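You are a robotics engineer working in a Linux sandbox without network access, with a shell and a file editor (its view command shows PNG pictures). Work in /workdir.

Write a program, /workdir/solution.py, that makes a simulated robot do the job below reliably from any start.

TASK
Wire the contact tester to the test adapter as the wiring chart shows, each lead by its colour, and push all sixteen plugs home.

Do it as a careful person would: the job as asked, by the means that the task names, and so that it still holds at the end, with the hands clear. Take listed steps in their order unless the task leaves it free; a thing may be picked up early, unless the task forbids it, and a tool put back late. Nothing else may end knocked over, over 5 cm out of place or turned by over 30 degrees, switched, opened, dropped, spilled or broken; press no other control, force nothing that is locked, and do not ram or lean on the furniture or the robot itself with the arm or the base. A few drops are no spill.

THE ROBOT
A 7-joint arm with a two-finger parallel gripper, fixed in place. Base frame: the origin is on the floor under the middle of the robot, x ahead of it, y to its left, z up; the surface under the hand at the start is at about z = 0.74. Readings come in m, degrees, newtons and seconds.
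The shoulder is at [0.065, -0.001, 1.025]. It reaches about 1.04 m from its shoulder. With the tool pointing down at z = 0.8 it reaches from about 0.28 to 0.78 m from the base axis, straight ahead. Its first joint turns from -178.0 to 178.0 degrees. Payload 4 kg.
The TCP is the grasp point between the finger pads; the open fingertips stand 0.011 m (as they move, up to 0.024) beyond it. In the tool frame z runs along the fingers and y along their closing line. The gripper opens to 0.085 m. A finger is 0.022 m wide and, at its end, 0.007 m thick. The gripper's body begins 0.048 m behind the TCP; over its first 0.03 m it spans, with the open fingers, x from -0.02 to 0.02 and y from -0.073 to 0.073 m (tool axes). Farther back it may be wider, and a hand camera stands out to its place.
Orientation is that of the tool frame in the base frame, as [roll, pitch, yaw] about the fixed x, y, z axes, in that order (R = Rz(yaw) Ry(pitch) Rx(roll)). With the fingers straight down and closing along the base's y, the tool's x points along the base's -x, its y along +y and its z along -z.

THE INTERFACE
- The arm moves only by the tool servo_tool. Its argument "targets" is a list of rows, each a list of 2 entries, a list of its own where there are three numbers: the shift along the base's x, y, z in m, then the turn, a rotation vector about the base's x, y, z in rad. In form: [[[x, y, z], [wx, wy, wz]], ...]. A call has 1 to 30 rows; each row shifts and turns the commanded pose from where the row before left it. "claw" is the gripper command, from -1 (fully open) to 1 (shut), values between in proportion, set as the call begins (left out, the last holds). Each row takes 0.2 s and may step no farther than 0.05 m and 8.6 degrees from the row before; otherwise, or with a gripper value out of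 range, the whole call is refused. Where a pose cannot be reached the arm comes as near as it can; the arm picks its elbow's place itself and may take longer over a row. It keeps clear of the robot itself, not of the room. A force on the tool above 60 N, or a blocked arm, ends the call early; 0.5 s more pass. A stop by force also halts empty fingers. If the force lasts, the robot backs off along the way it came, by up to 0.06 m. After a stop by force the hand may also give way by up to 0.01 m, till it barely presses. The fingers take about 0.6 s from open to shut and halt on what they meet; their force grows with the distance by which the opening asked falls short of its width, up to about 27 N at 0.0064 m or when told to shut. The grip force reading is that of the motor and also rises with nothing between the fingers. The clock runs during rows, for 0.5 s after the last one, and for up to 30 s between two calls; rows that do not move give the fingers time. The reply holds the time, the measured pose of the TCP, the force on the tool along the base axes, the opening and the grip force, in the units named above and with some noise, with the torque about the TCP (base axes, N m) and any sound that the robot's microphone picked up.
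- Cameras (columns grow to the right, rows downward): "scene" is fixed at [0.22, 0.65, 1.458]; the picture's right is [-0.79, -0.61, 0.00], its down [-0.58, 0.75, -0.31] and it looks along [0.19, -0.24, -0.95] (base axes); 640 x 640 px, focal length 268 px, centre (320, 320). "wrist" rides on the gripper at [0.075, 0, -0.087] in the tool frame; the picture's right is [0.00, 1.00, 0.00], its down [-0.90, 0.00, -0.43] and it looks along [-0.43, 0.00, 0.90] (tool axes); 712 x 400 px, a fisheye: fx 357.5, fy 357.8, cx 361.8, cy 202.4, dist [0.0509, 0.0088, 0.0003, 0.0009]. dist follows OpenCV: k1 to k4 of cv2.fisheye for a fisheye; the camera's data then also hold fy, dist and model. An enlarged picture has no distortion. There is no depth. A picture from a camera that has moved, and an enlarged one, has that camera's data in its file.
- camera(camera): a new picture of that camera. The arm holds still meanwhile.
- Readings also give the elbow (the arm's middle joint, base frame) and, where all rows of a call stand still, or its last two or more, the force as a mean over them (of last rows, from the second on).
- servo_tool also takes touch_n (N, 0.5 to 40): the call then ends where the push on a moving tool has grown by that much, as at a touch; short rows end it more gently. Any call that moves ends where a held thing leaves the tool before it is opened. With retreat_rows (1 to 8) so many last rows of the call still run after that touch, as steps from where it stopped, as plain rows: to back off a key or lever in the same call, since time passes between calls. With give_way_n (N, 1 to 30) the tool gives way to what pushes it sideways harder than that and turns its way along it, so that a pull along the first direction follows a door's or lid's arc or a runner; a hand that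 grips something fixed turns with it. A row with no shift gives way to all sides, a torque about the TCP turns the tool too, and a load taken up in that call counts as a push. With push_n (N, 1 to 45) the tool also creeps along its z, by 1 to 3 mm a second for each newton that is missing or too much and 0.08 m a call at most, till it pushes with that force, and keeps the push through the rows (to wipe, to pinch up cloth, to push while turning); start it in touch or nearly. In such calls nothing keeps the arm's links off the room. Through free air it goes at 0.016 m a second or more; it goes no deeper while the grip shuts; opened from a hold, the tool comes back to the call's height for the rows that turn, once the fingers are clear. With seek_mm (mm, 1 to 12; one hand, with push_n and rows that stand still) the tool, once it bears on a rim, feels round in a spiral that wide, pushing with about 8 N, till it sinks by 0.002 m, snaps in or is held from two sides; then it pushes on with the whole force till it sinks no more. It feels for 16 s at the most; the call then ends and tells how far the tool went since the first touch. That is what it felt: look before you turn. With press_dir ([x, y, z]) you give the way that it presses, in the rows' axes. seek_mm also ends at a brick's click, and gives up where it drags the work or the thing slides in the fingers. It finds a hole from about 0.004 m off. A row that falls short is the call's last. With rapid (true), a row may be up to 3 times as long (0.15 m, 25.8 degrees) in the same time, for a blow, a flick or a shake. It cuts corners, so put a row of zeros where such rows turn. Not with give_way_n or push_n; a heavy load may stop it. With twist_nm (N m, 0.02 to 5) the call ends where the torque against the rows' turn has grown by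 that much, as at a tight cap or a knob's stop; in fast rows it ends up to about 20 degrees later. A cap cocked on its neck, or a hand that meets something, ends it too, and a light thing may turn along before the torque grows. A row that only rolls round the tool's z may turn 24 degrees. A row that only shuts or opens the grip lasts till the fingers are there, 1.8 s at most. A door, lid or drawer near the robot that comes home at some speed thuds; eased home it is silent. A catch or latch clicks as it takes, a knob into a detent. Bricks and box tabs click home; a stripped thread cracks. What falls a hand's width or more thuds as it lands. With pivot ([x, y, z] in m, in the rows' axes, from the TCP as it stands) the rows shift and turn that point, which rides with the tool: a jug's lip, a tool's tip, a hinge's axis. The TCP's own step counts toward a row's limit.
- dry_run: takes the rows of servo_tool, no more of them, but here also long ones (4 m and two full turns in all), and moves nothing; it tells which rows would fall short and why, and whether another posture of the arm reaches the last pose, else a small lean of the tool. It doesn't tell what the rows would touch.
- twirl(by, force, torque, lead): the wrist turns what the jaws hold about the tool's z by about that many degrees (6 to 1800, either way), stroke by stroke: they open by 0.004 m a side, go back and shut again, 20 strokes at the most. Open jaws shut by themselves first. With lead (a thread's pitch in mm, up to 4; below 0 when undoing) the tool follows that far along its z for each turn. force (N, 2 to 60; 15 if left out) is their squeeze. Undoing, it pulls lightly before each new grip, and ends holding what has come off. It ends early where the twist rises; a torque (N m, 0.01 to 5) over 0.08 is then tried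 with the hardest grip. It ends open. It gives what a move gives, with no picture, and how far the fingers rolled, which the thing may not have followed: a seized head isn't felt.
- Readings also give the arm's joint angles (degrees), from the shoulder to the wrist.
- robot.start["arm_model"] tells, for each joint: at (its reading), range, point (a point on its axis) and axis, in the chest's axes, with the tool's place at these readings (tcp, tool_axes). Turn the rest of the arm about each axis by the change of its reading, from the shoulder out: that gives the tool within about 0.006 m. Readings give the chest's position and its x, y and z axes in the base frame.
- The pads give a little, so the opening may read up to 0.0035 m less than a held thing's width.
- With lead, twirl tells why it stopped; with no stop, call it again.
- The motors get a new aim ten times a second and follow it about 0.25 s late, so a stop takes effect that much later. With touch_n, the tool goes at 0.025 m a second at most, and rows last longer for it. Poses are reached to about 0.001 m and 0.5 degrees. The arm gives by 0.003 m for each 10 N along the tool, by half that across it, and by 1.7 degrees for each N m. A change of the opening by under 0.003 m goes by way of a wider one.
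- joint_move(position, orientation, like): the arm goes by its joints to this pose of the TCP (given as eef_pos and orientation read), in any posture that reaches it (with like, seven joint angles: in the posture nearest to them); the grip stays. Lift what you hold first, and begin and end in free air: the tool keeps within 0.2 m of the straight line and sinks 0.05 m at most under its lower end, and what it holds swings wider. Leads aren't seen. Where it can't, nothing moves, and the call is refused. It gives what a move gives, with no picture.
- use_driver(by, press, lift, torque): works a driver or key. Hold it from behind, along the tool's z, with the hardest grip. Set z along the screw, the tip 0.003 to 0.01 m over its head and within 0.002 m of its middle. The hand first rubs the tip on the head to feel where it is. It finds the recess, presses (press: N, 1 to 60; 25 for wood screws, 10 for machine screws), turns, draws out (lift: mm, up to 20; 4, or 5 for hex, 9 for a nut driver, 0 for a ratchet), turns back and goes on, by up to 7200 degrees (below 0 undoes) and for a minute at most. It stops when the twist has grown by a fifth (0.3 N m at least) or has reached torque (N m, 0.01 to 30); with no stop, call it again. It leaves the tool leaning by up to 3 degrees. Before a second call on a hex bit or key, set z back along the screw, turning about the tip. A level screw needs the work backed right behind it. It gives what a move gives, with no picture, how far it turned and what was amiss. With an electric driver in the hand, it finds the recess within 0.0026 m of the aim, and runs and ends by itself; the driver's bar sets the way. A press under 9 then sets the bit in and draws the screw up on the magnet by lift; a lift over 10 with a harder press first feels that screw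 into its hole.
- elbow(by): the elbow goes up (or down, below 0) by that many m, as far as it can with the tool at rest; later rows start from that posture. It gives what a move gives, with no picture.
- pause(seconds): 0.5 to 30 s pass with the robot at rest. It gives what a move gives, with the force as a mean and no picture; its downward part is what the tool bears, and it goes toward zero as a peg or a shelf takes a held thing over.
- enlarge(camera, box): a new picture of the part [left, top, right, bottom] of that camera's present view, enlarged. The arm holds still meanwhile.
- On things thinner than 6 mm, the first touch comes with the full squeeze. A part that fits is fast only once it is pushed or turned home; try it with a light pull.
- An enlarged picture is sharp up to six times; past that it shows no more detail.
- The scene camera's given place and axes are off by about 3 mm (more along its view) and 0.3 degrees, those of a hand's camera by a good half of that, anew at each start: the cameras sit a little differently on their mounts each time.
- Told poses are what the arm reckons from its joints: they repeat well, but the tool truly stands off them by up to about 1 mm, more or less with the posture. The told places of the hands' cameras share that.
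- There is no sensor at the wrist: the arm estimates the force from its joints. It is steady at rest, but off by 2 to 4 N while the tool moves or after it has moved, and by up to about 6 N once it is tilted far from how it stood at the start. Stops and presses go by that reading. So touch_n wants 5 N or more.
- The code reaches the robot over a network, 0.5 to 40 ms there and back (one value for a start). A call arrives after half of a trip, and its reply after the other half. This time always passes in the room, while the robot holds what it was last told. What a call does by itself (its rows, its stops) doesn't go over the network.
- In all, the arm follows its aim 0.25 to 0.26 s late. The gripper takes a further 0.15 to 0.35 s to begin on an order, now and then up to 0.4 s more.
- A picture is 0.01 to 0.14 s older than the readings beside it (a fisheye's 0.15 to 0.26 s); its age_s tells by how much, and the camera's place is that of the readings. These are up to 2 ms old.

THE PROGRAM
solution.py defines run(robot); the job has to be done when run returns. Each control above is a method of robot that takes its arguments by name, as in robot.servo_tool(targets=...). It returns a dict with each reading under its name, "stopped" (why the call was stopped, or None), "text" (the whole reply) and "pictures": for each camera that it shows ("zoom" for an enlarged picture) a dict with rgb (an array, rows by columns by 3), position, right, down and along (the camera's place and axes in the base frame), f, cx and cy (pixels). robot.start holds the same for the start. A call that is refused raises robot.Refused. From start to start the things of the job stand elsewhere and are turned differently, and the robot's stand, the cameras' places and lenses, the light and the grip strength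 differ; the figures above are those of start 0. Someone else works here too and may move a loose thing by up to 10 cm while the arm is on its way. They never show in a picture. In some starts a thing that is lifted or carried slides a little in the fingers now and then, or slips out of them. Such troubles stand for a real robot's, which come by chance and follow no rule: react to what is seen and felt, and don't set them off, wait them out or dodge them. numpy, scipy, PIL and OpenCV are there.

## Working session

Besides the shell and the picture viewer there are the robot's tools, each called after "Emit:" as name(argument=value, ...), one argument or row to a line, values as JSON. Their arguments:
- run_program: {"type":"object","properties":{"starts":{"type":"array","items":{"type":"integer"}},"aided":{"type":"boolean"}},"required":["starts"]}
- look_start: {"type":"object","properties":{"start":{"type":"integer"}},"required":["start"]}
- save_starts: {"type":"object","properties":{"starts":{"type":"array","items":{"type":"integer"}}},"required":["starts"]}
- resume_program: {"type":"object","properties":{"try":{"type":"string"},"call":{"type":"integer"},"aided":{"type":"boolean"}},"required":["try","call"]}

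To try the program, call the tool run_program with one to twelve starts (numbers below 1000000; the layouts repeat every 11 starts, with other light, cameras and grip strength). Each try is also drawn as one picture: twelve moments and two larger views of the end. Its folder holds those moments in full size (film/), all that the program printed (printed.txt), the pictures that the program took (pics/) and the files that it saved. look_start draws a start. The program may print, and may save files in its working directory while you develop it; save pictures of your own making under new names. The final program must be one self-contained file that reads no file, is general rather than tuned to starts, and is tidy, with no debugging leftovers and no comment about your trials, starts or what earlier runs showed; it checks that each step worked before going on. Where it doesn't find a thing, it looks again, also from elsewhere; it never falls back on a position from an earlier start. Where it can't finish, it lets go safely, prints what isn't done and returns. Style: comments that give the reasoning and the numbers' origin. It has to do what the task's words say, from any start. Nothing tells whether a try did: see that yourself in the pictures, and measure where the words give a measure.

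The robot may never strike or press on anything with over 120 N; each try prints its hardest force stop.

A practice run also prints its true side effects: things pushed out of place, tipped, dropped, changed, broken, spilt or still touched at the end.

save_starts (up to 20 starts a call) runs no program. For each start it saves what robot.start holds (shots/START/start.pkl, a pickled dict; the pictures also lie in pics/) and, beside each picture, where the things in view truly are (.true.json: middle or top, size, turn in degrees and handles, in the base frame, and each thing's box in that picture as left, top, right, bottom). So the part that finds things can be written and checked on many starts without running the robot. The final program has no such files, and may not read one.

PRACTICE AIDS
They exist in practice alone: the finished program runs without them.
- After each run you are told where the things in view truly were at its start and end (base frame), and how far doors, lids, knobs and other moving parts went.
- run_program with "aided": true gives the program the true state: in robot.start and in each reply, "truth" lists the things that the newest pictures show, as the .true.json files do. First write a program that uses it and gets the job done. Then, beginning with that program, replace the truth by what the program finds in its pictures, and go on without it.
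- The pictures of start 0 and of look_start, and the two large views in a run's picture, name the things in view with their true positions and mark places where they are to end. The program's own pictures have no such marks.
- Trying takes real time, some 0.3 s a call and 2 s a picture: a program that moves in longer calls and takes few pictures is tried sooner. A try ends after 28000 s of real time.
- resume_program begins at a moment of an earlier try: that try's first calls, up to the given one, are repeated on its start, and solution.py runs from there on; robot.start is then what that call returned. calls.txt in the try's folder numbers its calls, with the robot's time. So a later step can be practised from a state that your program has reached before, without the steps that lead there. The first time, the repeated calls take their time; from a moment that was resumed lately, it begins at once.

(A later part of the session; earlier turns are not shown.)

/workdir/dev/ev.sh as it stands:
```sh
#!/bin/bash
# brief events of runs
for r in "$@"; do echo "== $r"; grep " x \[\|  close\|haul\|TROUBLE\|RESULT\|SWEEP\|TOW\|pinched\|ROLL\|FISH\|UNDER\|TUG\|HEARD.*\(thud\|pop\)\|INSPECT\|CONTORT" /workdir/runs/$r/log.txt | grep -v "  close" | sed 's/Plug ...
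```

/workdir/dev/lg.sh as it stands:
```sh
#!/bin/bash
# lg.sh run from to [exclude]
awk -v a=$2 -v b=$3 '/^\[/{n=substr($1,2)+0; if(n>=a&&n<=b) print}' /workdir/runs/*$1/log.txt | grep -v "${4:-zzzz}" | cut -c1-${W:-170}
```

```bash
cd /workdir && grep -c CONTORT runs/0[12][0-9]_*/log.txt runs/030*/log.txt | grep -v ":0"; grep -B6 -A3 STOP runs/030_start59/log.txt runs/030_start65/log.txt | cut -d- -f2- | cut -c1-220; W=130 dev/ev.sh 030_start72
```

```text
runs/030_start62/log.txt:1
[65 134/286] survey [ 0.45 -0.01  0.  ] 0.0 75.0 0.7741
[72 146/301] purple x [Plug([471.3  31.7   6.5] h49 up0 s0.92)]
[72 146/304]   grasp Plug([471.3  31.7   6.5] h49 up0 s0.92) pitch 90 skew 15 lean 0 lift 0.002 ease 0.9495 cost 3.5971
[74 153/314]   sharp Plug([471.   31.2   6.5] h48 up0 s0.89) Plug([471.   30.8   8.5] h50 up-7 s0.58)
[74 153/314]   close Plug([470.9  30.8   6.5] h50 up0 s0.89) 0.9245
[74 153/314]   grasp Plug([470.9  30.8   6.5] h50 up0 s0.89) pitch 75 skew 15 lean 0 lift 0.0 ease 0.9555 cost 2.2625
runs/030_start59/log.txt:[78 158/323] STOP stopped in row 1: the force on the tool passed its limit at 60 N (the readings are from after the stop); the commanded pose is now the measured one
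[78 159/323]   gripped 0.0135 [-0.0004 -0.0015 -0.0007] [-2.7914 -1.7451  0.16  ] [ 28.   57.1  22.8  73.  -19.4  39.8 -13.7] 38.2
[78 159/323]   swivel 0.022 0.0868 74.9746
[84 187/356]   swivelled [ 0.3976  0.3718 -0.4327] [-2.6221 -1.9012  0.1   ] 9.0088 0.0105
-
[428 1038/2056] survey [ 0.45 -0.01  0.  ] 0.0 75.0 0.5685
[435 1049/2069] black x [Plug([475.3  28.6   6.5] h57 up0 s0.65)]
[435 1049/2073]   grasp Plug([475.3  28.6   6.5] h57 up0 s0.65) pitch 90 skew -15 lean 0 lift 0.002 ease 0.9588 cost 2.8691
[437 1058/2080]   sharp Plug([475.3  28.6   6.5] h56 up0 s0.62) Plug([476.6  27.5   9.1] h53 up2 s0.63)
[437 1058/2080]   close Plug([476.6  27.3   6.5] h53 up0 s0.62) 0.4785
[437 1058/2080]   grasp Plug([476.6  27.3   6.5] h53 up0 s0.62) pitch 90 skew -15 lean 0 lift 0.002 ease 0.9682 cost 2.8409
runs/030_start59/log.txt:[441 1063/2088] STOP stopped in row 1: the held thing left the tool; the commanded pose is now the measured one
[441 1065/2088]   gripped 0.0 [0.0001 0.0006 0.0019] [-1.955  -1.0971  3.71  ] [14.6 65.2  5.  47.4 -5.  67.4 12.5] 27.7
[441 1065/2088] TROUBLE the fingers don't hold the plug's body
[445 1076/2098] survey [ 0.45 -0.01  0.  ] 0.0 75.0 -0.0322
-
[766 1861/3640] INSPECT 5
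[766 1861/3640]   stance 5 -165.0 1.0 0.0
[770 1871/3656]   press [-0.8  1.2 -0.6] [ 3.  -7.9 27.7]  False 0.0104
[774 1874/3665]   seat 0.5 0.6885 0.6885 0.5729 [0.9 1.6]
[775 1881/3671] INSPECT 8
[775 1881/3671]   stance 8 -145.0 1.0 0.9403
runs/030_start65/log.txt:[779 1886/3703] STOP stopped in row 11: the force on the tool passed its limit at 60 N (the readings are from after the stop); the commanded pose is now the measured one
[779 1889/3703]   press [-1.5  1.5  2. ] [-0.5 -0.2  3.6]  True 0.0108
[783 1892/3722]   seat -1.0 0.6996 0.6996 0.4886 [0.5 0.8]
[788 1906/3747] panel
== 030_start72
[24 39] purple x [([445.4 61.3 6.5] h-178 up0 s0.93), ([440.2 31.5 6.5] h-172 up0 s0.93)]
[24 39] TOW 4 180 0 50.0 0.0 2.0 [[0.049 0.018 0. ]]
[27 50] pinched [ 1.156 1.226 -0.850] 0.002 [-2.791 -1.621 5.02 ]
[38 72] purple x [([464.9 61.5 6.5] h-174 up0 s0.84), ([486.6 48. 6.5] h180 up0 s0.83)]
[38 72] TOW 4 180 15 50.0 0.0 3.376 [[-0.036 -0.028 0. ]]
[41 82] pinched [ 1.544 0.807 -0.550] 0.001 [-1.637 -3.480 4.44 ]
[51 101] purple x [([452.9 9.6 6.5] h-166 up0 s0.93), ([458.5 61.6 6.5] h-166 up0 s0.93)]
[64 133] haul [0.458 0.061 0. ]
[93 199] RESULT purple E home
[98 207] purple x [([454.5 55.6 23.4] h31 up-43 s0.81)]
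[133 302] RESULT purple 8 home
[138 310] yellow x [([456.1 152. 6.5] h98 up0 s0.91), ([414.2 144.6 6.5] h110 up0 s0.91)]
[152 354] haul [0.414 0.11 0. ]
[182 425] RESULT yellow A home
[187 432] yellow x [([416.8 65. 6.5] h54 up0 s0.87)]
[228 538] HEARD pop
[247 570] HEARD pop
[255 586] RESULT yellow 3 home
[276 610] blue x [([-81.5 14.7 6.5] h-3 up0 s0.90), ([-78.5 54.7 6.5] h-4 up0 s0.89)]
[290 657] haul [-0.078 0.054 0. ]
[315 712] RESULT blue 2 home
[319 717] blue x [([-150.7 23.9 6.5] h137 up0 s0.90)]
[357 825] RESULT blue F home
[361 831] green x [([ -98.8 -112.3 6.5] h20 up0 s0.93), ([ -85. -149.9 6.5] h20 up0 s0.93)]
[373 857] haul [-0.085 -0.12 0. ]
[398 920] RESULT green 4 home
[402 925] green x [([-150.3 36.2 6.5] h-165 up0 s0.93)]
[441 1032] RESULT green H home
[445 1036] black x [([ 454.2 -142.9 6.5] h170 up0 s0.85), ([ 459.8 -103.6 6.5] h170 up0 s0.84)]
[458 1067] haul [ 0.459 -0.103 0. ]
[487 1138] RESULT black G home
[493 1148] black x [([462.2 20.3 6.5] h53 up0 s0.84)]
[529 1252] RESULT black 6 home
[533 1256] white x [([-153.4 139.2 6.5] h13 up0 s0.95), ([-144.7 100. 6.5] h12 up0 s0.95)]
[547 1312] haul [-0.153 0.11 0. ]
[575 1372] RESULT white 5 home
[579 1378] white x []
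[583 1383] white x [([-120.3 50.9 6.5] h140 up0 s0.89)]
[621 1491] RESULT white B home
[625 1496] orange x [([-130.9 -29.1 6.5] h-3 up0 s0.93), ([-133.3 -69.1 6.5] h-4 up0 s0.91)]
[637 1524] haul [-0.133 -0.069 0. ]
[666 1592] RESULT orange 7 home
[670 1598] orange x [([-144.5 -14.4 6.5] h-153 up0 s0.92)]
[709 1706] RESULT orange D home
[713 1711] red x [([478.9 -55.2 6.5] h-153 up0 s0.94), ([467.8 -19.9 6.5] h-161 up0 s0.94)]
[726 1745] haul [ 0.467 -0.019 0. ]
[756 1817] RESULT red C home
[761 1825] red x [([453.1 56.3 12.7] h-4 up-18 s0.93)]
[797 1932] RESULT red 1 home
[823 1965] INSPECT 1
[834 1985] INSPECT 5
[843 2002] INSPECT B
[858 2023] HEARD pop
[858 2026] TROUBLE the fingers don't hold the plug's body
[865 2038] white x []
[869 2043] white x []
[873 2049] white x []
[877 2054] white x []
[881 2062] white x []
[885 2068] white x []
[885 2068] FISH white 5 [ 0. -0.066 0.05 ]
[891 2081] HEARD pop
[891 2083] haul [ 0. -0.066 0. ]
[893 2092] TUG [-0.001 -0.062 0.265] [ 3.463 1.770 -3.4 ]
[897 2095] TUG [-0.001 -0.062 0.265] [ 2.332 0.921 -0.2 ]
[900 2095] TROUBLE row 1 steps farther than a row can; nothing moved
[902 2098] TUG [-0.014 -0.056 0.248] [ 3.324 -1.482 -1.1 ]
[906 2101] TUG [-0.018 -0.057 0.245] [ 1.216 0.000 -1.45 ]
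[916 2112] white x [([14.6 37.3 61.3] h-1 up16 s0.77)]
[920 2138] white x [([14.8 36.8 60. ] h-2 up14 s0.72)]
[924 2147] white x [([364.3 -88.8 21.3] h71 up-32 s0.51)]
[928 2160] white x []
[932 2168] white x []
[937 2176] white x []
[941 2184] TROUBLE the plug is no longer where it was seen
[948 2196] white x []
[952 2201] white x []
[956 2207] white x []
[960 2212] white x []
[964 2220] white x []
[968 2226] white x []
[968 2226] TROUBLE no white plug can be taken
[975 2237] white x []
[979 2242] white x []
[983 2248] white x [([12.9 37. 61.9] h-4 up24 s0.58)]
[987 2258] white x []
[991 2266] white x []
[995 2273] white x []
[997 2278] TROUBLE the plug is no longer where it was seen
[1004 2291] white x []
[1008 2296] white x []
[1012 2301] white x []
[1016 2306] white x []
[1020 2314] white x []
[1024 2320] white x []
[1024 2320] TROUBLE no white plug can be taken
[1031 2331] white x []
[1035 2336] white x []
[1039 2342] white x []
[1043 2347] white x []
[1047 2355] white x []
[1052 2362] white x []
[1052 2362] TROUBLE no white plug can be taken
[1059 2373] white x []
[1064 2380] white x []
[1068 2385] white x [([13. 36.5 63.9] h-4 up24 s0.59)]
[1072 2396] white x []
[1076 2403] white x []
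[1080 2409] white x []
[1083 2416] TROUBLE the plug is no longer where it was seen
[1090 2428] white x []
[1094 2433] white x []
[1098 2438] white x []
[1102 2444] white x []
[1106 2451] white x []
[1110 2457] white x []
[1110 2457] TROUBLE no white plug can be taken
[1117 2468] white x []
[1121 2473] white x []
[1125 2479] white x []
[1129 2484] white x []
[1133 2492] white x []
[1137 2498] white x []
[1137 2498] TROUBLE no white plug can be taken
[1144 2509] white x []
[1148 2513] white x []
[1152 2519] white x []
[1156 2524] white x []
[1160 2532] white x []
[1164 2538] white x []
[1164 2538] TROUBLE no white plug can be taken
[1171 2549] white x []
[1176 2556] white x []
[1180 2562] white x []
[1184 2567] white x []
[1188 2574] white x []
[1193 2581] white x []
[1193 2581] TROUBLE no white plug can be taken
[1200 2592] white x []
[1204 2596] white x []
[1208 2602] white x [([13.6 36.2 64.4] h-4 up23 s0.60)]
[1212 2613] white x []
[1216 2621] white x []
[1220 2627] white x []
[1222 2633] TROUBLE the plug is no longer where it was seen
[1229 2645] white x []
[1233 2650] white x []
[1237 2656] white x []
[1241 2661] white x []
[1245 2668] white x []
[1249 2675] white x []
[1249 2675] TROUBLE no white plug can be taken
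[1256 2686] white x []
[1260 2690] white x []
[1264 2696] white x []
[1268 2701] white x []
[1272 2709] white x []
[1276 2715] white x []
[1276 2715] TROUBLE no white plug can be taken
[1283 2726] white x []
[1287 2731] white x []
[1291 2737] white x []
[1295 2742] white x []
[1299 2750] white x []
[1303 2756] white x []
[1303 2756] TROUBLE no white plug can be taken
[1310 2767] white x []
[1314 2772] white x []
[1318 2777] white x []
[1322 2782] white x []
[1326 2790] white x []
[1330 2796] white x []
[1330 2796] TROUBLE no white plug can be taken
[1337 2807] white x []
[1342 2813] white x []
[1346 2819] white x []
[1350 2824] white x []
[1354 2832] white x []
[1359 2839] white x []
[1359 2839] TROUBLE no white plug can be taken
[1366 2850] white x []
[1370 2854] white x []
[1374 2860] white x []
[1378 2865] white x []
[1382 2873] white x []
[1386 2880] white x []
[1386 2880] TROUBLE no white plug can be taken
[1414 2916] INSPECT 8
[1425 2940] INSPECT G
[1436 2962] INSPECT H
[1446 2973] HEARD pop
[1465 3003] RESULT green H home
[1492 3038] INSPECT 7
[1504 3065] INSPECT 8
[1514 3078] HEARD pop
[1540 3118] RESULT purple 8 home
[1540 3118] INSPECT G
[1578 3176] INSPECT 8
[1589 3199] INSPECT G
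```

```bash
cd /workdir && W=200 dev/lg.sh 030_start72 195 276 ; echo; W=200 dev/lg.sh 030_start72 600 621; echo;  W=200 dev/lg.sh 030_start72 785 910 survey
```

```text
[199 481/940]   swivelled [ 0.699  -0.0381  1.1964] [ 1.0601  0.7786 -1.9   ] 8.6986 0.0128
[202 484/947]   held [-7.8  0.1 27.1] 13.4 0.69 moved [-1.7  0.2  2.3] 4.7 0.0128 guess -0.0034 0.0 0.0242 8.6986
[202 484/947]   stance 3 -180.0 1.0 0.0
[207 515/1017]   held [-8.   0.2 27.4] 13.7 0.77 moved [-0.1  0.2  0.3] 0.3 0.0128 guess -0.0078 0.0001 0.0271 13.3986
[207 515/1017]   ring [-0.1  0.7 -0. ]
[211 519/1027]   peck [-0.  -0.7  0. ] [ 0.1 -0.6 -0.8] [-0.1  0.8 -0.3] True
[216 525/1041]   peck [-0.7  0.8  0. ] [  0.4   0.  -13.6] [-0.1 -1.6  0.9] True
[217 525/1045] HEARD snap
[217 526/1045]   push -17.4 [-1.5 -6.9 19.8] snap False 0.0131 25.6
[222 534/1063]   press [-1.1  2.4  1.1] [-0.5 -5.7 26.9]  False 0.0093
[226 537/1072]   seat 2.0 0.8101 0.5106 0.7966 [ 0.2 -0.1]
[227 538/1074]   unplug 0.0128
[228 538/1080] HEARD pop
[228 540/1080]   unplugged pop [ 1.6976 -0.7058 -2.2   ] 0.0128
[232 550/1109]   held [-3.3  0.2 19.8] 12.3 0.76 moved [-0.9  0.1 -0.9] 0.1 0.0128 guess -0.0024 -0.0 0.0207 12.2
[232 550/1109]   ring [ 0.1  0.6 -0. ]
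[236 555/1120]   peck [-0.3 -0.8  0. ] [-0.1 -0.1 -1.1] [ 1.4 -2.3  0.1] True
[238 561/1137]   rake 0.025
[243 567/1150]   peck [0.2 0.4 0. ] [  0.   -0.  -13.4] [-1.1 -0.1  0.2] True
[244 567/1155] HEARD snap
[244 568/1155]   push -17.4 [-1.8 -6.2 20.3] snap False 0.0128 25.7
[247 570/1161] HEARD pop
[249 573/1170] HEARD snap
[249 576/1170]   press [-2.9  1.1 -0.5] [-2.5 -4.5 25. ] snap False 0.0102
[253 580/1179]   seat 0.5 0.7775 0.7775 0.8082 [0.2 0.2]
[255 586/1187] RESULT yellow 3 home
[255 586/1187] survey [ 0.105 -0.033  0.07 ] 200.0 100.0 1.0044
[259 590/1192] inspect {'3': inf, '8': inf}
[259 590/1193] survey [ 0.105 -0.033  0.07 ] 120.0 45.0 1.3113
[264 597/1201] inspect {'3': 0.0, '8': inf}
[264 597/1201] survey [ 0.126 -0.066  0.07 ] 150.0 35.0 -0.4086
[268 601/1207] inspect {'8': 0.25}
[268 601/1207] survey [ 0.2   -0.033  0.07 ] 150.0 35.0 -0.7017
[272 605/1213] inspect {'A': 0.25, 'E': 0.25}
[272 605/1213] survey [-0.13 -0.01  0.  ] 180.0 75.0 -0.2297
[276 610/1219] blue x [Plug([-81.5  14.7   6.5] h-3 up0 s0.90), Plug([-78.5  54.7   6.5] h-4 up0 s0.89)]
[276 610/1237]   grasp Plug([-81.5  14.7   6.5] h-3 up0 s0.90) pitch 65 skew 0 lean 0 lift 0.0 ease 1.0 cost 0.25
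[276 610/1237]   grasp Plug([-78.5  54.7   6.5] h-4 up0 s0.89) pitch 75 skew 0 lean 0 lift 0.0 ease 0.8853 cost 1.0941

[604 1465/2665]   held [-6.6  0.1 22.2] 7.8 0.68 moved [ 0.1 -0.2 -0.2] 0.0 0.0131 guess -0.0067 0.0002 0.0224 7.787
[604 1465/2665]   ring [-0.2  0.1 -0. ]
[608 1469/2681]   peck [-0.3  0.5  0. ] [-0.2  0.1 -0.5] [ 1.1 -0.8  1.1] True
[610 1476/2710]   rake 0.02
[615 1481/2726]   peck [-0.9  0.2  0. ] [  0.1   0.3 -13.5] [-1.9 -0.2  6.3] False
[616 1481/2730] HEARD snap
[616 1482/2730]   push -18.6 [-3.  -4.1 17.2] snap False 0.0128 25.9
[619 1484/2736]   seat 1.0 0.6927 0.6927 0.3392 [-0.2  0.2]
[621 1491/2747] RESULT white B home
[621 1491/2747] survey [-0.13 -0.01  0.  ] 30.0 75.0 0.2964

[786 1916/3648]   peck [0.4 0.1 0. ] [-0.6  0.3 -1.5] [ 0.8 -1.1  0.4] True
[791 1922/3663]   peck [-0.6  0.2  0. ] [  0.1   0.5 -12.6] [ 0.9 -2.3 -1.2] True
[792 1922/3667] HEARD snap
[792 1923/3667]   push -18.2 [ 1.2 -8.6 18.6] snap False 0.0128 25.8
[795 1925/3673]   seat 0.0 0.8311 0.8311 0.8498 [-0.   0.1]
[797 1932/3679] RESULT red 1 home
[801 1936/3686] inspect {'1': inf, '2': inf, '3': inf, '4': 0.5, '5': inf, '6': inf, '7': inf, '8': inf}
[806 1943/3696] inspect {'1': 1.0, '2': 0.25, '3': 0.5, '5': inf, '6': inf, '7': inf, '8': 1.25}
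[810 1948/3703] inspect {'1': 1.0, '5': 1.75, '6': 0.25, '7': 0.75, '8': 0.25}
[814 1953/3711] inspect {'A': -0.25, 'B': inf, 'C': 0.0, 'D': 0.25, 'E': 0.25, 'F': 0.0, 'G': 0.25, 'H': inf}
[818 1958/3718] inspect {'B': 2.0, 'H': 0.25}
[823 1965/3726] inspect {'B': 2.0}
[823 1965/3726] INSPECT 1
[823 1965/3726]   stance 1 165.0 1.0 0.0625
[827 1973/3740]   press [-2.6  1.1 -0.6] [ -3.2 -10.   26.6]  False 0.0102
[828 1973/3743] STOP stopped in row 1: the held thing left the tool; the commanded pose is now the measured one
[829 1975/3744] STOP stopped in row 1: the held thing left the tool; the commanded pose is now the measured one
[833 1978/3754]   seat 0.0 0.7333 0.7333 0.8147 [0.8 0.4]
[834 1985/3762] INSPECT 5
[834 1985/3762]   stance 5 -165.0 1.0 0.0
[838 1993/3771]   press [-0.1  0.  -0.2] [ 0.1 -1.4 -0.4]  True 0.0096
[842 1996/3775]   seat 0.75 0.623 0.623 0.764 [0.3 0.5]
[843 2002/3780] INSPECT B
[843 2002/3780]   stance B -35.0 1.0 1.3724
[852 2019/3803]   press [-0.2  4.2  3.5] [-4.1 -5.7 30.5]  False 0.0096
[856 2022/3816]   seat 1.75 0.4297 0.4242 0.3701 [-0.3 -0.2]
[857 2023/3821]   unplug 0.0163
[858 2023/3835] HEARD pop
[858 2026/3835]   unplugged pop [-0.3549  1.7675 -4.4   ] 0.007
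[858 2026/3835] TROUBLE the fingers don't hold the plug's body
[865 2038/3854] white x []
[869 2043/3861] white x []
[873 2049/3868] white x []
[877 2054/3876] white x []
[881 2062/3883] white x []
[885 2068/3890] white x []
[885 2068/3890] FISH white 5 [ 0.    -0.066  0.05 ]
[885 2068/3890]   stance 5 -65.0 0.4714 2.8625
[889 2080/3905]   straddle [-0.174  -0.1402 -1.0421]
[890 2081/3910]   unplug 0.0176
[891 2081/3917] HEARD pop
[891 2083/3917]   unplugged pop [-0.5654 -0.4247 -1.6   ] 0.0176
[891 2083/3917]   haul [ 0.    -0.066  0.   ] [-0.13 -0.03  0.  ] 0.565 1.0 [-0.75   0.433 -0.5  ]
[893 2092/3951] TUG [-0.001  -0.0628  0.2651] [ 3.4635  1.7705 -3.4   ]
[897 2095/3965] TUG [-0.001  -0.0629  0.2652] [ 2.3327  0.921  -0.2   ]
[900 2095/3968] TROUBLE row 1 steps farther than a row can; nothing moved
[902 2098/3978] TUG [-0.0149 -0.0562  0.2489] [ 3.3246 -1.4823 -1.1   ]
[906 2101/3998] TUG [-0.0188 -0.0573  0.2451] [ 1.2162  0.0009 -1.45  ]
```

```bash
cd /workdir && cat dev/m.py; ls runs/030_start72 | tr '\n' ' '
```

```text
"python3 m.py cols size run:start:n[:x,y,half] ... (n: nearest view at or before; s<n>: scene shot)"
from lib import *
import re
ims=[];L=[]
for a in sys.argv[3:]:
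    r,s,n,*c=a.split(':'); run='%s_start%s'%(r,s); d=glob.glob('/workdir/runs/*'+run)[0]
    if n[0]=='s':
        f=min(glob.glob(d+'/shot_*.jpg'),key=lambda f:abs(int(f[-8:-4])-int(n[1:]))); ims.append(np.array(Image.open(f))); L.append(s+' '+f[-8:-4]); continue
    V=views(run,set(range(int(n)-25,int(n)+1))); v=V[max(V)]; im=v.rgb
    if c:
        x,y,z,h=map(float,c[0].split(',')); px=v.pixel(np.array([x,y,z])/1000); h=int(h/1000*v.f/norm(v.place-np.array([x,y,z])/1000))
        im=cv2.getRectSubPix(im,(2*h,2*h),tuple(map(float,px)))
    ims.append(im);L.append('%s %d'%(s,v.n))
mont(ims,'../pics/a.png',int(sys.argv[1]),int(sys.argv[2]),L)
calls.txt film film.png log.txt pics printed.txt shot_0070.jpg shot_0158.jpg shot_0294.jpg shot_0377.jpg shot_0463.jpg shot_0552.jpg shot_0642.jpg shot_0732.jpg shot_0859.jpg shot_0894.jpg shot_0898.jpg shot_0901.jpg shot_0903.jpg shot_0907.jpg shot_0942.jpg shot_0969.jpg shot_0998.jpg shot_1025.jpg shot_1053.jpg shot_1084.jpg shot_1111.jpg shot_1138.jpg shot_1165.jpg shot_1194.jpg shot_1223.jpg shot_1250.jpg shot_1277.jpg shot_1304.jpg shot_1331.jpg shot_1360.jpg shot_1387.jpg solution.py views.pkl 
```

```bash
cd /workdir/dev && python3 m.py 4 400 030:72:604:242,0,55,45 030:72:619:242,0,60,45 030:72:621:242,0,60,70 030:72:816:242,0,60,45 030:72:818:242,0,60,45 030:72:823:242,0,60,45 030:72:856:242,0,60,55 030:72:859 030:72:873 030:72:877 030:72:895 030:72:1604
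```

```text
(no output)
```

View /workdir/pics/a.png

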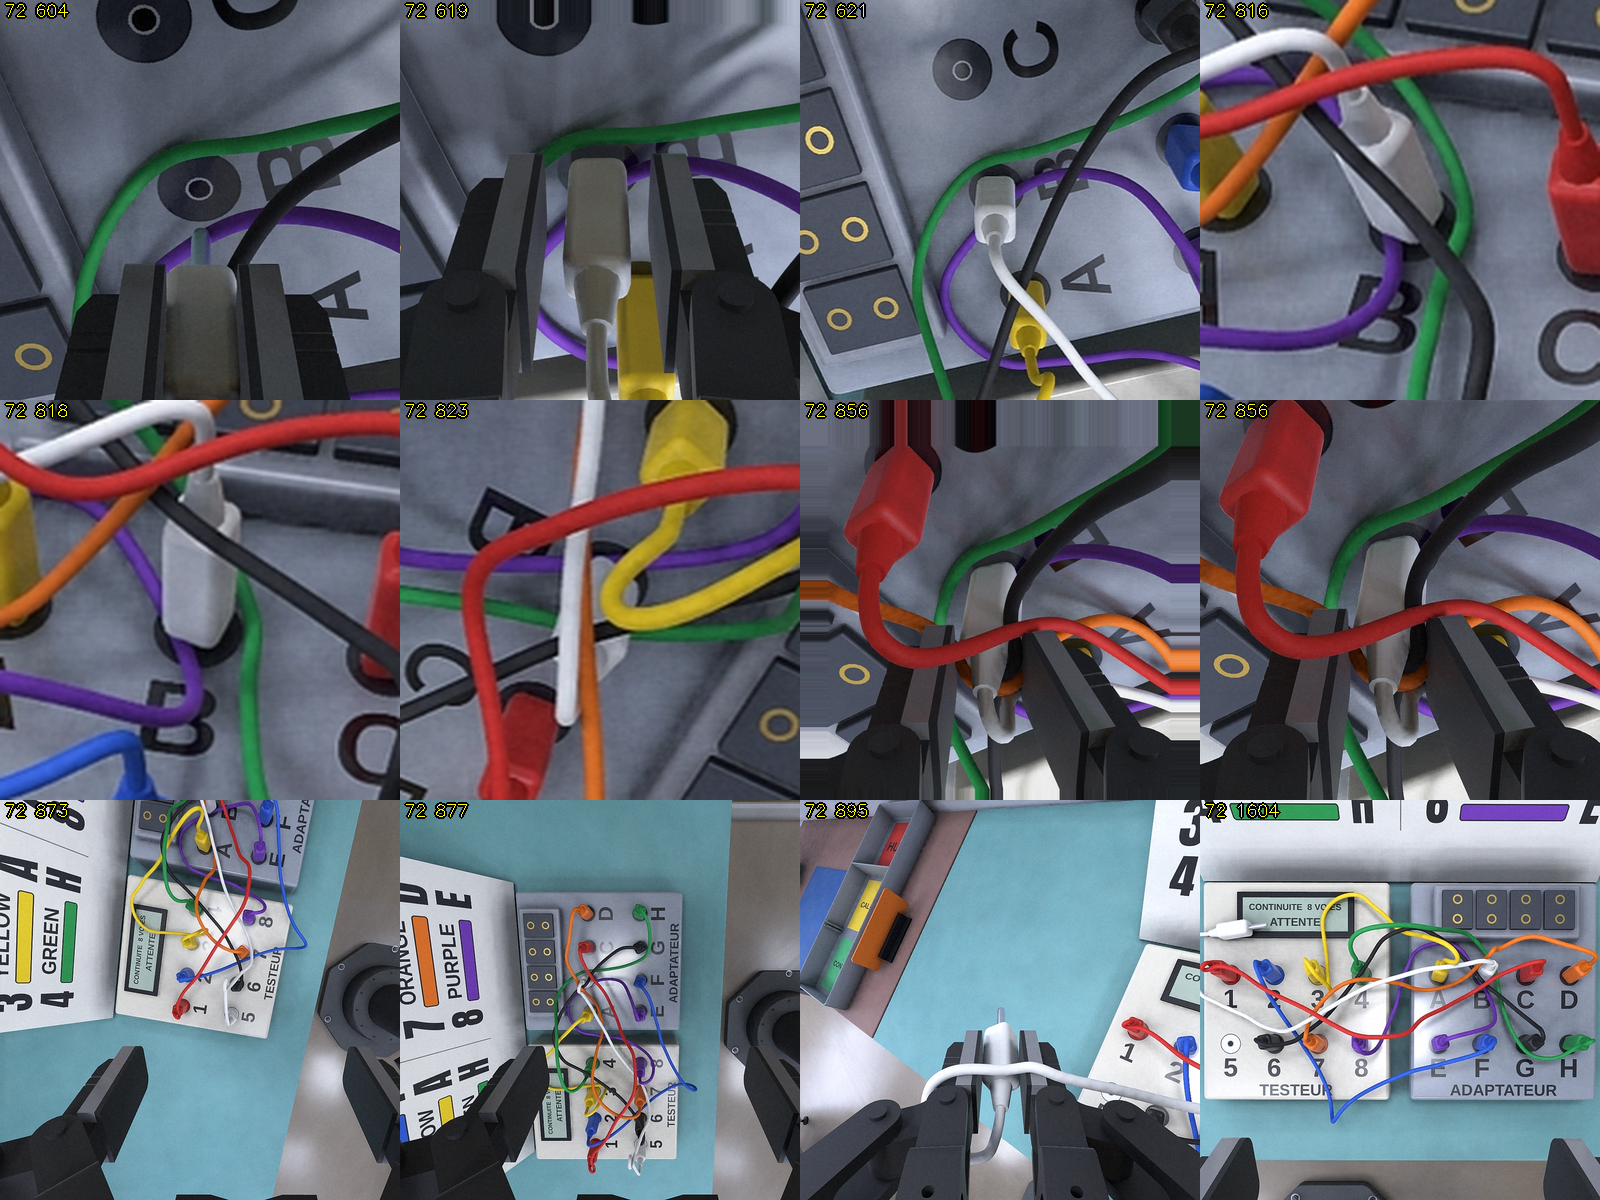

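```bash
cd /workdir && cat dev/t12.py; W=130 dev/ev.sh 030_start62
```

```text
import glob,re,collections,numpy as np
rows=[];insp=[]
for d in sorted(glob.glob('/workdir/runs/02[1-9]*')):
    try: L=open(d+'/log.txt').read().splitlines()
    except: continue
    last=None; gaps={}
    for i,l in enumerate(L):
        m=re.search(r'push (-?[\d.]+) \[.*\] (\w*) ?(True|False)',l)
        if m: last=(float(m[1]),m[2],m[3])
        m=re.search(r'^\[(\d+).*seat (\S+) (\S+) (\S+) (\S+)',l)
        if m and last:
            rows.append((d[-11:],int(m[1]),last,*map(float,m.groups()[1:]))); last=None
        m=re.search(r'inspect (\{.*\})',l)
        if m: 
            for k,v in eval(m[1],{'inf':np.inf}).items(): gaps.setdefault(k,[]).append(v)
        m=re.search(r'^\[(\d+).*INSPECT (\w)',l)
        if m:
            s=next((x for x in L[i:i+8] if ' seat ' in x),'')
            insp.append((d[-11:],m[1],m[2],gaps.get(m[2]),s.split('seat')[-1][:30]))
print(len(rows))
for r in rows:
    if r[2][0]>-17.9 or r[3]>0.6: print(r)
print(np.histogram([r[2][0] for r in rows],np.arange(-20,-16,0.25)))
for r in insp:
    if r[3] and r[3][-1]!=np.inf: print(r)
print(collections.Counter(r[2] for r in insp if r[3] and r[3][-1]==np.inf))
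== 030_start62
[27 44] purple x [([423.3 58. 6.5] h177 up0 s0.92), ([436.5 20.7 6.5] h-175 up0 s0.92)]
[40 73] haul [0.436 0.020 0. ]
[66 132] RESULT purple E home
[72 141] purple x [([434.6 24.9 6.5] h47 up0 s0.93)]
[110 245] RESULT purple 8 home
[115 253] yellow x [([447.5 133.6 6.5] h161 up0 s0.95), ([437.2 99.1 6.5] h165 up0 s0.94)]
[128 284] haul [0.447 0.11 0. ]
[153 341] RESULT yellow A home
[157 346] yellow x [([420.8 52.7 6.5] h61 up0 s0.94)]
[194 453] RESULT yellow 3 home
[199 459] blue x [([-86. 55.6 6.5] h-11 up0 s0.91), ([-93.4 16.4 6.5] h-11 up0 s0.89)]
[213 498] haul [-0.093 0.016 0. ]
[237 553] RESULT blue 2 home
[241 558] blue x [([-132.8 18.7 6.5] h145 up0 s0.89)]
[280 678] RESULT blue F home
[284 683] green x [([ -84.3 -143.2 6.5] h-2 up0 s0.94), ([ -82.6 -103.3 6.5] h-2 up0 s0.93)]
[296 716] haul [-0.084 -0.12 0. ]
[300 739] TROUBLE the arm didn't get there (it fell short)
[304 741] HEARD thud
[306 744] CONTORTED [175.3 -9.7 89.5 75. 18. 86.3 -22.7]
[312 756] green x [([ -88.6 -100. 6.5] h15 up0 s0.94), ([-129. -73.8 14.2] h92 up-0 s0.91)]
[324 794] haul [-0.128 -0.074 0. ]
[348 856] RESULT green 4 home
[352 862] green x [([-95.9 -2. 6.5] h-175 up0 s0.68)]
[352 862] TOW 4 180 15 50.0 0.002 7.855 [[-0.054 0.042 0. ]]
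[355 886] pinched [-0.614 1.190 -0.762] 0.003 [-1.298 -1.642 7.1 ]
[365 906] green x [([-135.4 8.8 6.5] h-152 up0 s0.92)]
[409 1022] RESULT green H home
[413 1026] black x [([ 409.8 -141.3 6.5] h179 up0 s0.89), ([ 411.1 -101.4 6.5] h178 up0 s0.88), ([161.2 69. 46.1] h104 up-24 s0.54
[428 1069] haul [ 0.409 -0.12 0. ]
[457 1136] RESULT black G home
[463 1145] black x [([425.4 30.1 6.5] h47 up0 s0.83)]
[500 1253] RESULT black 6 home
[505 1259] white x [([-125.9 155.5 6.5] h2 up0 s0.94), ([-124.2 115.4 6.5] h2 up0 s0.93)]
[519 1319] haul [-0.125 0.11 0. ]
[543 1373] RESULT white 5 home
[547 1377] white x [([-114.9 33.6 6.5] h122 up0 s0.94)]
[584 1499] RESULT white B home
[588 1504] orange x [([-91.5 -33.3 6.5] h-4 up0 s0.93), ([-95. -61.6 6.5] h-5 up0 s0.93)]
[600 1537] haul [-0.095 -0.061 0. ]
[633 1614] RESULT orange 7 home
[637 1619] orange x [([-125.4 -51.5 6.5] h152 up0 s0.92)]
[674 1736] RESULT orange D home
[679 1742] red x [([432.4 -20.2 6.5] h-171 up0 s0.94), ([439.6 -59.7 6.5] h-169 up0 s0.93)]
[692 1773] haul [ 0.439 -0.059 0. ]
[716 1829] RESULT red C home
[721 1837] red x [([459.3 -36.8 6.5] h26 up0 s0.94)]
[758 1947] RESULT red 1 home
[784 1979] INSPECT 5
[793 1997] INSPECT 7
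[803 2013] HEARD pop
[822 2043] RESULT orange 7 home
[838 2062] INSPECT 3
[848 2082] HEARD pop
[850 2086] TROUBLE the plug has to be put down and taken anew
[852 2092] TUG [ 0.140 -0.006 0.160] [-4.289 -1.711 0.03 ]
[856 2096] TUG [ 0.137 -0.003 0.163] [-2.469 -3.327 -1.4 ]
[861 2102] TUG [0.095 0.004 0.211] [ 0.367 -3.952 -3.34 ]
[865 2106] INSPECT 5
[874 2124] INSPECT 8
[891 2152] yellow x []
[895 2156] yellow x []
[899 2160] yellow x []
[903 2165] yellow x [([104.7 10.2 74.3] h161 up-41 s0.80)]
[911 2189] TUG [0.097 0.023 0.217] [ 0.391 -1.194 -3.98 ]
[915 2193] TUG [0.097 0.023 0.219] [ 0.990 -0.564 -3.1 ]
[919 2198] TROUBLE a wire holds the hand back
[927 2213] yellow x []
[931 2217] yellow x []
[935 2221] yellow x []
[939 2226] yellow x [([106.9 5.9 78.8] h-179 up-58 s0.73)]
[947 2251] TUG [0.101 0.013 0.207] [ 2.768 -1.968 -4.2 ]
[951 2256] TUG [0.100 0.013 0.209] [ 0.849 -0.564 -5.8 ]
[955 2260] TROUBLE a wire holds the hand back
[963 2274] yellow x []
[967 2278] yellow x []
[971 2282] yellow x []
[975 2287] yellow x [([111.5 6.5 83.1] h-127 up-76 s0.71)]
[979 2297] yellow x []
[983 2303] yellow x []
[983 2303] FISH yellow A [0.112 0.007 0.082]
[991 2318] HEARD pop
[991 2320] haul [0.112 0.007 0. ]
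[1019 2402] RESULT yellow A home
[1024 2410] yellow x [([452.5 17.7 6.5] h-56 up0 s0.86)]
[1024 2410] FISH yellow A [0.452 0.017 0.006]
[1031 2427] HEARD pop
[1031 2429] haul [0.452 0.017 0. ]
[1057 2497] RESULT yellow A home
[1062 2506] yellow x [([462.2 -6.6 6.5] h-58 up0 s0.91)]
[1106 2612] HEARD pop
[1127 2652] RESULT yellow 3 home
[1151 2682] INSPECT 7
[1161 2695] HEARD pop
[1180 2724] RESULT orange 7 home
[1180 2724] INSPECT A
[1218 2784] INSPECT 7
[1228 2806] INSPECT 8
[1237 2823] INSPECT A
[1248 2837] HEARD pop
[1267 2867] RESULT yellow A home
[1267 2867] INSPECT G
[1302 2918] INSPECT 8
```

```bash
cd /workdir && W=150 dev/lg.sh 030_start62 180 194 survey; echo; W=150 dev/lg.sh 030_start62 296 306 survey;echo; W=150 dev/lg.sh 030_start62 610 633 "survey"; echo;  W=150 dev/lg.sh 030_start62 758 890 "survey\|stance\|peck\|ring\|HEARD"; echo;  W=150 dev/lg.sh 030_start62 1090 1320 "survey\|stance\|peck\|ring\|held\|HEARD"
```

```text
[183 436/917]   peck [ 0.1 -0.4  0. ] [-0.6 -0.  -1.4] [-1.8 -1.7  2.1] True
[188 442/927]   peck [-0.8  0.3  0. ] [ -0.3  -0.2 -12.9] [ 0.1 -2.1  0.4] True
[189 442/930] HEARD snap
[189 444/930]   push -18.3 [ 0.9 -0.6  1. ] snap True 0.0129 32.0
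[192 446/934]   seat 0.0 0.8033 0.8033 0.795 [-0.3 -0.3]
[194 453/940] RESULT yellow 3 home

[296 716/1406]   held [-8.1  0.2 24.2] 14.8 0.72 moved [-0.8  0.6 -1.5] 4.8 0.0129 guess -0.0046 0.0 0.0251 9.9859
[296 716/1406]   haul [-0.0843 -0.12    0.    ] [-0.13  0.04  0.  ] 0.47 1.0 [-0.0885  0.3304 -0.9397]
[299 738/1449] SHORT [-0.1088 -0.049   0.4743] [-0.1636  0.1087  0.4742] [175.7  -8.4  92.9  77.9  16.   82.7 -21.2]
[300 739/1451] TROUBLE the arm didn't get there (it fell short)
[302 740/1454] SHORT [-0.1085 -0.0477  0.4719] [-0.1241  0.0141  0.2864] [176.1 -10.5  90.2  78.3  19.   83.  -23.7]
[304 741/1458] HEARD thud
[306 744/1460] CONTORTED [175.3  -9.7  89.5  75.   18.   86.3 -22.7]

[613 1578/2833]   peck [0.6 0.7 0. ] [-0.4  0.5 -1.3] [-0.6  0.2  2.5] True
[615 1585/2853]   rake 0.02
[620 1590/2865]   peck [ 0.1 -0.2  0. ] [ -0.5   0.2 -13.2] [-1.8 -0.7  0.2] True
[621 1592/2872]   push -16.0 [-2.5 -3.   4.8]  True 0.0129 31.5
[626 1603/2904]   press [-0.3  2.2  1.6] [-0.2 -3.9  7.8]  True 0.0086
[627 1603/2907] STOP stopped in row 1: the held thing left the tool; the commanded pose is now the measured one
[631 1608/2916]   seat 1.0 0.5021 0.5021 0.2713 [0.3 0.4]
[633 1614/2926] RESULT orange 7 home

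[758 1947/3546] RESULT red 1 home
[762 1951/3554] inspect {'1': inf, '2': inf, '3': 1.0, '4': 0.25, '5': inf, '6': inf, '7': inf, '8': 0.5}
[768 1958/3565] inspect {'1': inf, '2': 0.25, '3': 0.75, '5': inf, '6': inf, '7': 2.75}
[772 1964/3574] inspect {'1': 0.5, '3': 0.75, '5': 1.0, '6': 0.25, '7': 3.0}
[776 1968/3583] inspect {'A': 0.25, 'B': 0.5, 'C': -0.25, 'D': 0.5, 'E': 0.75, 'F': 0.25, 'G': 0.25, 'H': 0.25}
[780 1975/3592] inspect {'E': 0.75}
[784 1979/3599] inspect {'E': 0.75}
[784 1979/3599] INSPECT 5
[788 1987/3615]   press [-0.6  0.  -0.7] [-0.6 -0.8  4. ]  True 0.0094
[792 1990/3625]   seat 0.0 0.5806 0.5806 0.7425 [-0.5 -0.3]
[793 1997/3632] INSPECT 7
[797 2004/3655]   press [-1.3  2.6  2.7] [-2.8 -2.5  9.3] snap True 0.009
[801 2007/3673]   seat 3.75 0.7761 0.3586 0.698 [0.3 0.1]
[802 2013/3705]   unplug 0.0137
[803 2015/3719]   unplugged pop [-0.3502 -1.9098  1.4   ] 0.0137
[805 2016/3726]   held [-4.1 -0.9 18.5] 15.8 0.69 moved [-0.1 -0.4 -0.4] 3.9 0.0137 guess -0.0018 -0.0 0.0183 11.9
[811 2027/3781]   rake 0.025
[817 2034/3817]   push -17.7 [ 1.6 -2.9  2.5] snap True 0.0133 31.6
[820 2036/3828]   seat 0.5 0.6912 0.6912 0.4953 [ 0.1 -0.1]
[822 2043/3838] RESULT orange 7 home
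[826 2048/3843] inspect {'1': inf, '2': inf, '3': inf, '4': -0.25, '5': inf, '6': inf, '7': inf, '8': 1.75}
[830 2053/3849] inspect {'1': inf, '2': inf, '3': 1.0, '5': inf, '6': inf, '7': inf, '8': 1.75}
[834 2057/3857] inspect {'1': 0.75, '2': -0.25, '3': 1.0, '5': inf, '6': -0.25, '7': 0.75, '8': 1.75}
[838 2062/3869] inspect {'A': 0.5, 'B': 0.5, 'C': 0.0, 'D': 0.5, 'E': 0.5, 'F': 0.5, 'G': 0.25, 'H': 0.0}
[838 2062/3869] INSPECT 3
[842 2077/3910]   press [-1.   1.7  2. ] [-1.1 -3.3  7.4]  True 0.0086
[846 2080/3926]   seat 2.75 0.5175 0.391 0.4397 [-0.2  0.5]
[847 2082/3933]   unplug 0.0175
[848 2085/3944]   unplugged pop [-0.1296 -6.7885  4.6   ] 0.0129
[850 2086/3953]   held [14.9 -0.  11.5] 119.3 0.52 moved [ 37.4   0.1 -70.8] 107.1 0.0133 guess -0.0 -0.0 0.0324 12.2003
[850 2086/3953] TROUBLE the plug has to be put down and taken anew
[852 2092/3972] TUG [ 0.1404 -0.0065  0.1609] [-4.2892 -1.7116  0.03  ]
[856 2096/3988] TUG [ 0.1378 -0.0036  0.1639] [-2.4691 -3.3277 -1.4   ]
[861 2102/4007] TUG [0.0958 0.004  0.2117] [ 0.3675 -3.9521 -3.34  ]
[865 2106/4015] INSPECT 5
[869 2114/4021]   press [-1.6  2.3  7.9] [-0.1 -3.3  5.7]  True 0.0086
[873 2117/4027]   seat -0.25 0.5163 0.5163 0.7737 [-0.1 -0.1]
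[874 2124/4032] INSPECT 8
[878 2131/4043]   press [ 1.5 -0.6  0.2] [-1.4 -3.   5.5]  True 0.009
[882 2134/4052]   seat 0.0 0.6314 0.6314 0.7727 [0.3 0.7]

[1095 2601/4916]   push -15.9 [0.4 0.1 2.4] snap True 0.0129 31.6
[1100 2608/4930]   press [0.  1.2 2.5] [-1.5 -2.1  5.9]  True 0.0086
[1104 2611/4936]   seat 3.0 0.8087 0.6413 0.5487 [-0.4  0.3]
[1105 2612/4938]   unplug 0.0133
[1106 2614/4945]   unplugged pop [-1.1304 -0.5677 -0.5   ] 0.0133
[1116 2636/4993]   rake 0.025
[1122 2643/5007]   push -18.4 [ 0.3 -0.8  3.1] snap True 0.0129 31.9
[1125 2645/5013]   seat 0.0 0.8154 0.8154 0.7281 [0.1 0.1]
[1127 2652/5021] RESULT yellow 3 home
[1131 2657/5027] inspect {'1': inf, '2': inf, '3': inf, '4': -0.5, '5': inf, '6': inf, '7': inf, '8': inf}
[1135 2662/5032] inspect {'1': inf, '2': inf, '3': inf, '5': inf, '6': inf, '7': inf, '8': inf}
[1139 2666/5042] inspect {'1': 0.5, '2': -0.5, '3': 0.0, '5': 0.0, '6': 0.0, '7': 1.75, '8': 0.25}
[1143 2671/5052] inspect {'A': 0.5, 'B': 0.5, 'C': 0.25, 'D': 0.75, 'E': -1.0, 'F': 0.25, 'G': 0.0, 'H': inf}
[1147 2677/5057] inspect {'D': 0.75, 'H': inf}
[1151 2682/5062] inspect {'D': 0.75, 'H': 0.75}
[1151 2682/5062] INSPECT 7
[1155 2691/5077]   press [0.1 0.6 1.2] [-2.8  0.1  7.3]  True 0.0097
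[1159 2694/5088]   seat 2.0 0.4868 0.4107 0.3616 [0.1 0.1]
[1160 2695/5091]   unplug 0.0129
[1161 2697/5098]   unplugged pop [-1.2721 -0.4265  0.6   ] 0.0129
[1169 2709/5136]   rake 0.025
[1175 2716/5155]   push -18.2 [-1.6 -1.   2.4] snap True 0.0129 31.9
[1178 2718/5161]   seat -0.25 0.6363 0.6363 0.5215 [-0.1  0.3]
[1180 2724/5169] RESULT orange 7 home
[1180 2724/5169] INSPECT A
[1185 2734/5182]   press [ 1.9  0.4 12.6] [ 1.6 -2.7  9.3]  True 0.009
[1189 2738/5197]   seat -0.5 0.5694 0.5694 0.3947 [0.8 1.6]
[1190 2745/5206] RESYNC [0.2056 0.0055 0.2355] [0.2084 0.0059 0.24  ] [ 33.7  32.4  17.5  77.5 -15.2  82.6 -24.5]
[1196 2756/5214] inspect {'1': 0.0, '2': -0.25, '3': 0.5, '4': inf, '5': inf, '6': -0.75, '7': inf, '8': inf}
[1201 2763/5221] inspect {'4': 0.25, '5': inf, '7': inf, '8': inf}
[1205 2767/5226] inspect {'5': -0.75, '7': inf, '8': inf}
[1209 2772/5232] inspect {'A': 1.25, 'B': 0.75, 'C': -0.5, 'D': inf, 'E': 0.5, 'F': 0.25, 'G': inf, 'H': inf}
[1214 2778/5239] inspect {'A': 1.25, 'B': 0.75, 'D': 1.0, 'G': inf, 'H': inf}
[1218 2784/5246] inspect {'A': 1.25, 'B': 0.75, 'D': 0.5, 'G': inf, 'H': 0.25}
[1218 2784/5246] INSPECT 7
[1223 2796/5261]   press [0.2 0.7 0.9] [ 0.  -0.4  8. ]  True 0.0094
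[1227 2800/5276]   seat 0.0 0.6733 0.6733 0.5702 [0.6 0.8]
[1228 2806/5287] INSPECT 8
[1232 2813/5304]   press [ 0.2  0.1 -0.1] [-1.8 -2.4  4.9]  True 0.0094
[1236 2816/5316]   seat 0.25 0.6351 0.6351 0.6635 [0.5 1.2]
[1237 2823/5327] INSPECT A
[1242 2832/5351]   press [ 1.6 -0.1 11.3] [ 2.4 -3.2  7.6]  True 0.0086
[1246 2836/5367]   seat 1.75 0.5666 0.4675 0.2396 [-0.3  1.1]
[1247 2837/5373]   unplug 0.0183
[1248 2839/5384]   unplugged pop [-1.838 -0.286  1.8  ] 0.0183
[1256 2851/5455]   rake 0.025
[1262 2858/5491]   push -18.4 [-1.6 -1.8  3.5] snap True 0.0179 31.5
[1265 2860/5503]   seat -0.25 0.5731 0.5731 0.4255 [-0.3  0.5]
[1267 2867/5516] RESULT yellow A home
[1267 2867/5516] INSPECT G
[1271 2875/5536]   press [ 1.4  0.2 -0.5] [-3.  -1.3  6.2]  True 0.009
[1275 2878/5548]   seat 0.5 0.7336 0.7336 0.6806 [-0.6  1. ]
[1280 2891/5565] inspect {'1': 0.25, '2': 0.0, '3': 0.25, '4': inf, '5': inf, '6': -0.25, '7': inf, '8': inf}
[1285 2898/5575] inspect {'4': 0.25, '5': -0.25, '7': inf, '8': inf}
[1289 2902/5582] inspect {'7': 0.75, '8': inf}
[1293 2906/5589] inspect {'A': 0.0, 'B': 0.5, 'C': 0.5, 'D': 0.5, 'E': 0.75, 'F': -0.25, 'G': inf, 'H': inf}
[1298 2913/5597] inspect {'E': 0.75, 'G': inf, 'H': inf}
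[1302 2918/5606] inspect {'E': 0.75, 'G': 0.75, 'H': 0.5}
[1302 2918/5606] INSPECT 8
[1308 2931/5629]   press [-0.3  0.1 -0.6] [-1.  -0.7  5.1]  True 0.009
[1312 2934/5645]   seat 0.25 0.687 0.687 0.5955 [-0.2 -0. ]
[1316 2946/5665] panel
```

```bash
cd /workdir/dev && python3 m.py 4 400 030:62:609:84,-66,55,40 030:62:631:84,-66,60,40 030:62:633:84,-66,60,50 030:62:772:84,-66,60,35 030:62:820:84,-66,60,40 030:62:1139:84,-66,60,35 030:62:1159:84,-66,60,40 030:62:828:84,0,60,35 030:62:830:84,0,60,35 030:62:834:84,0,60,35 030:62:846:84,0,60,40 030:62:1246:200,0,60,40
```

```text
(no output)
```

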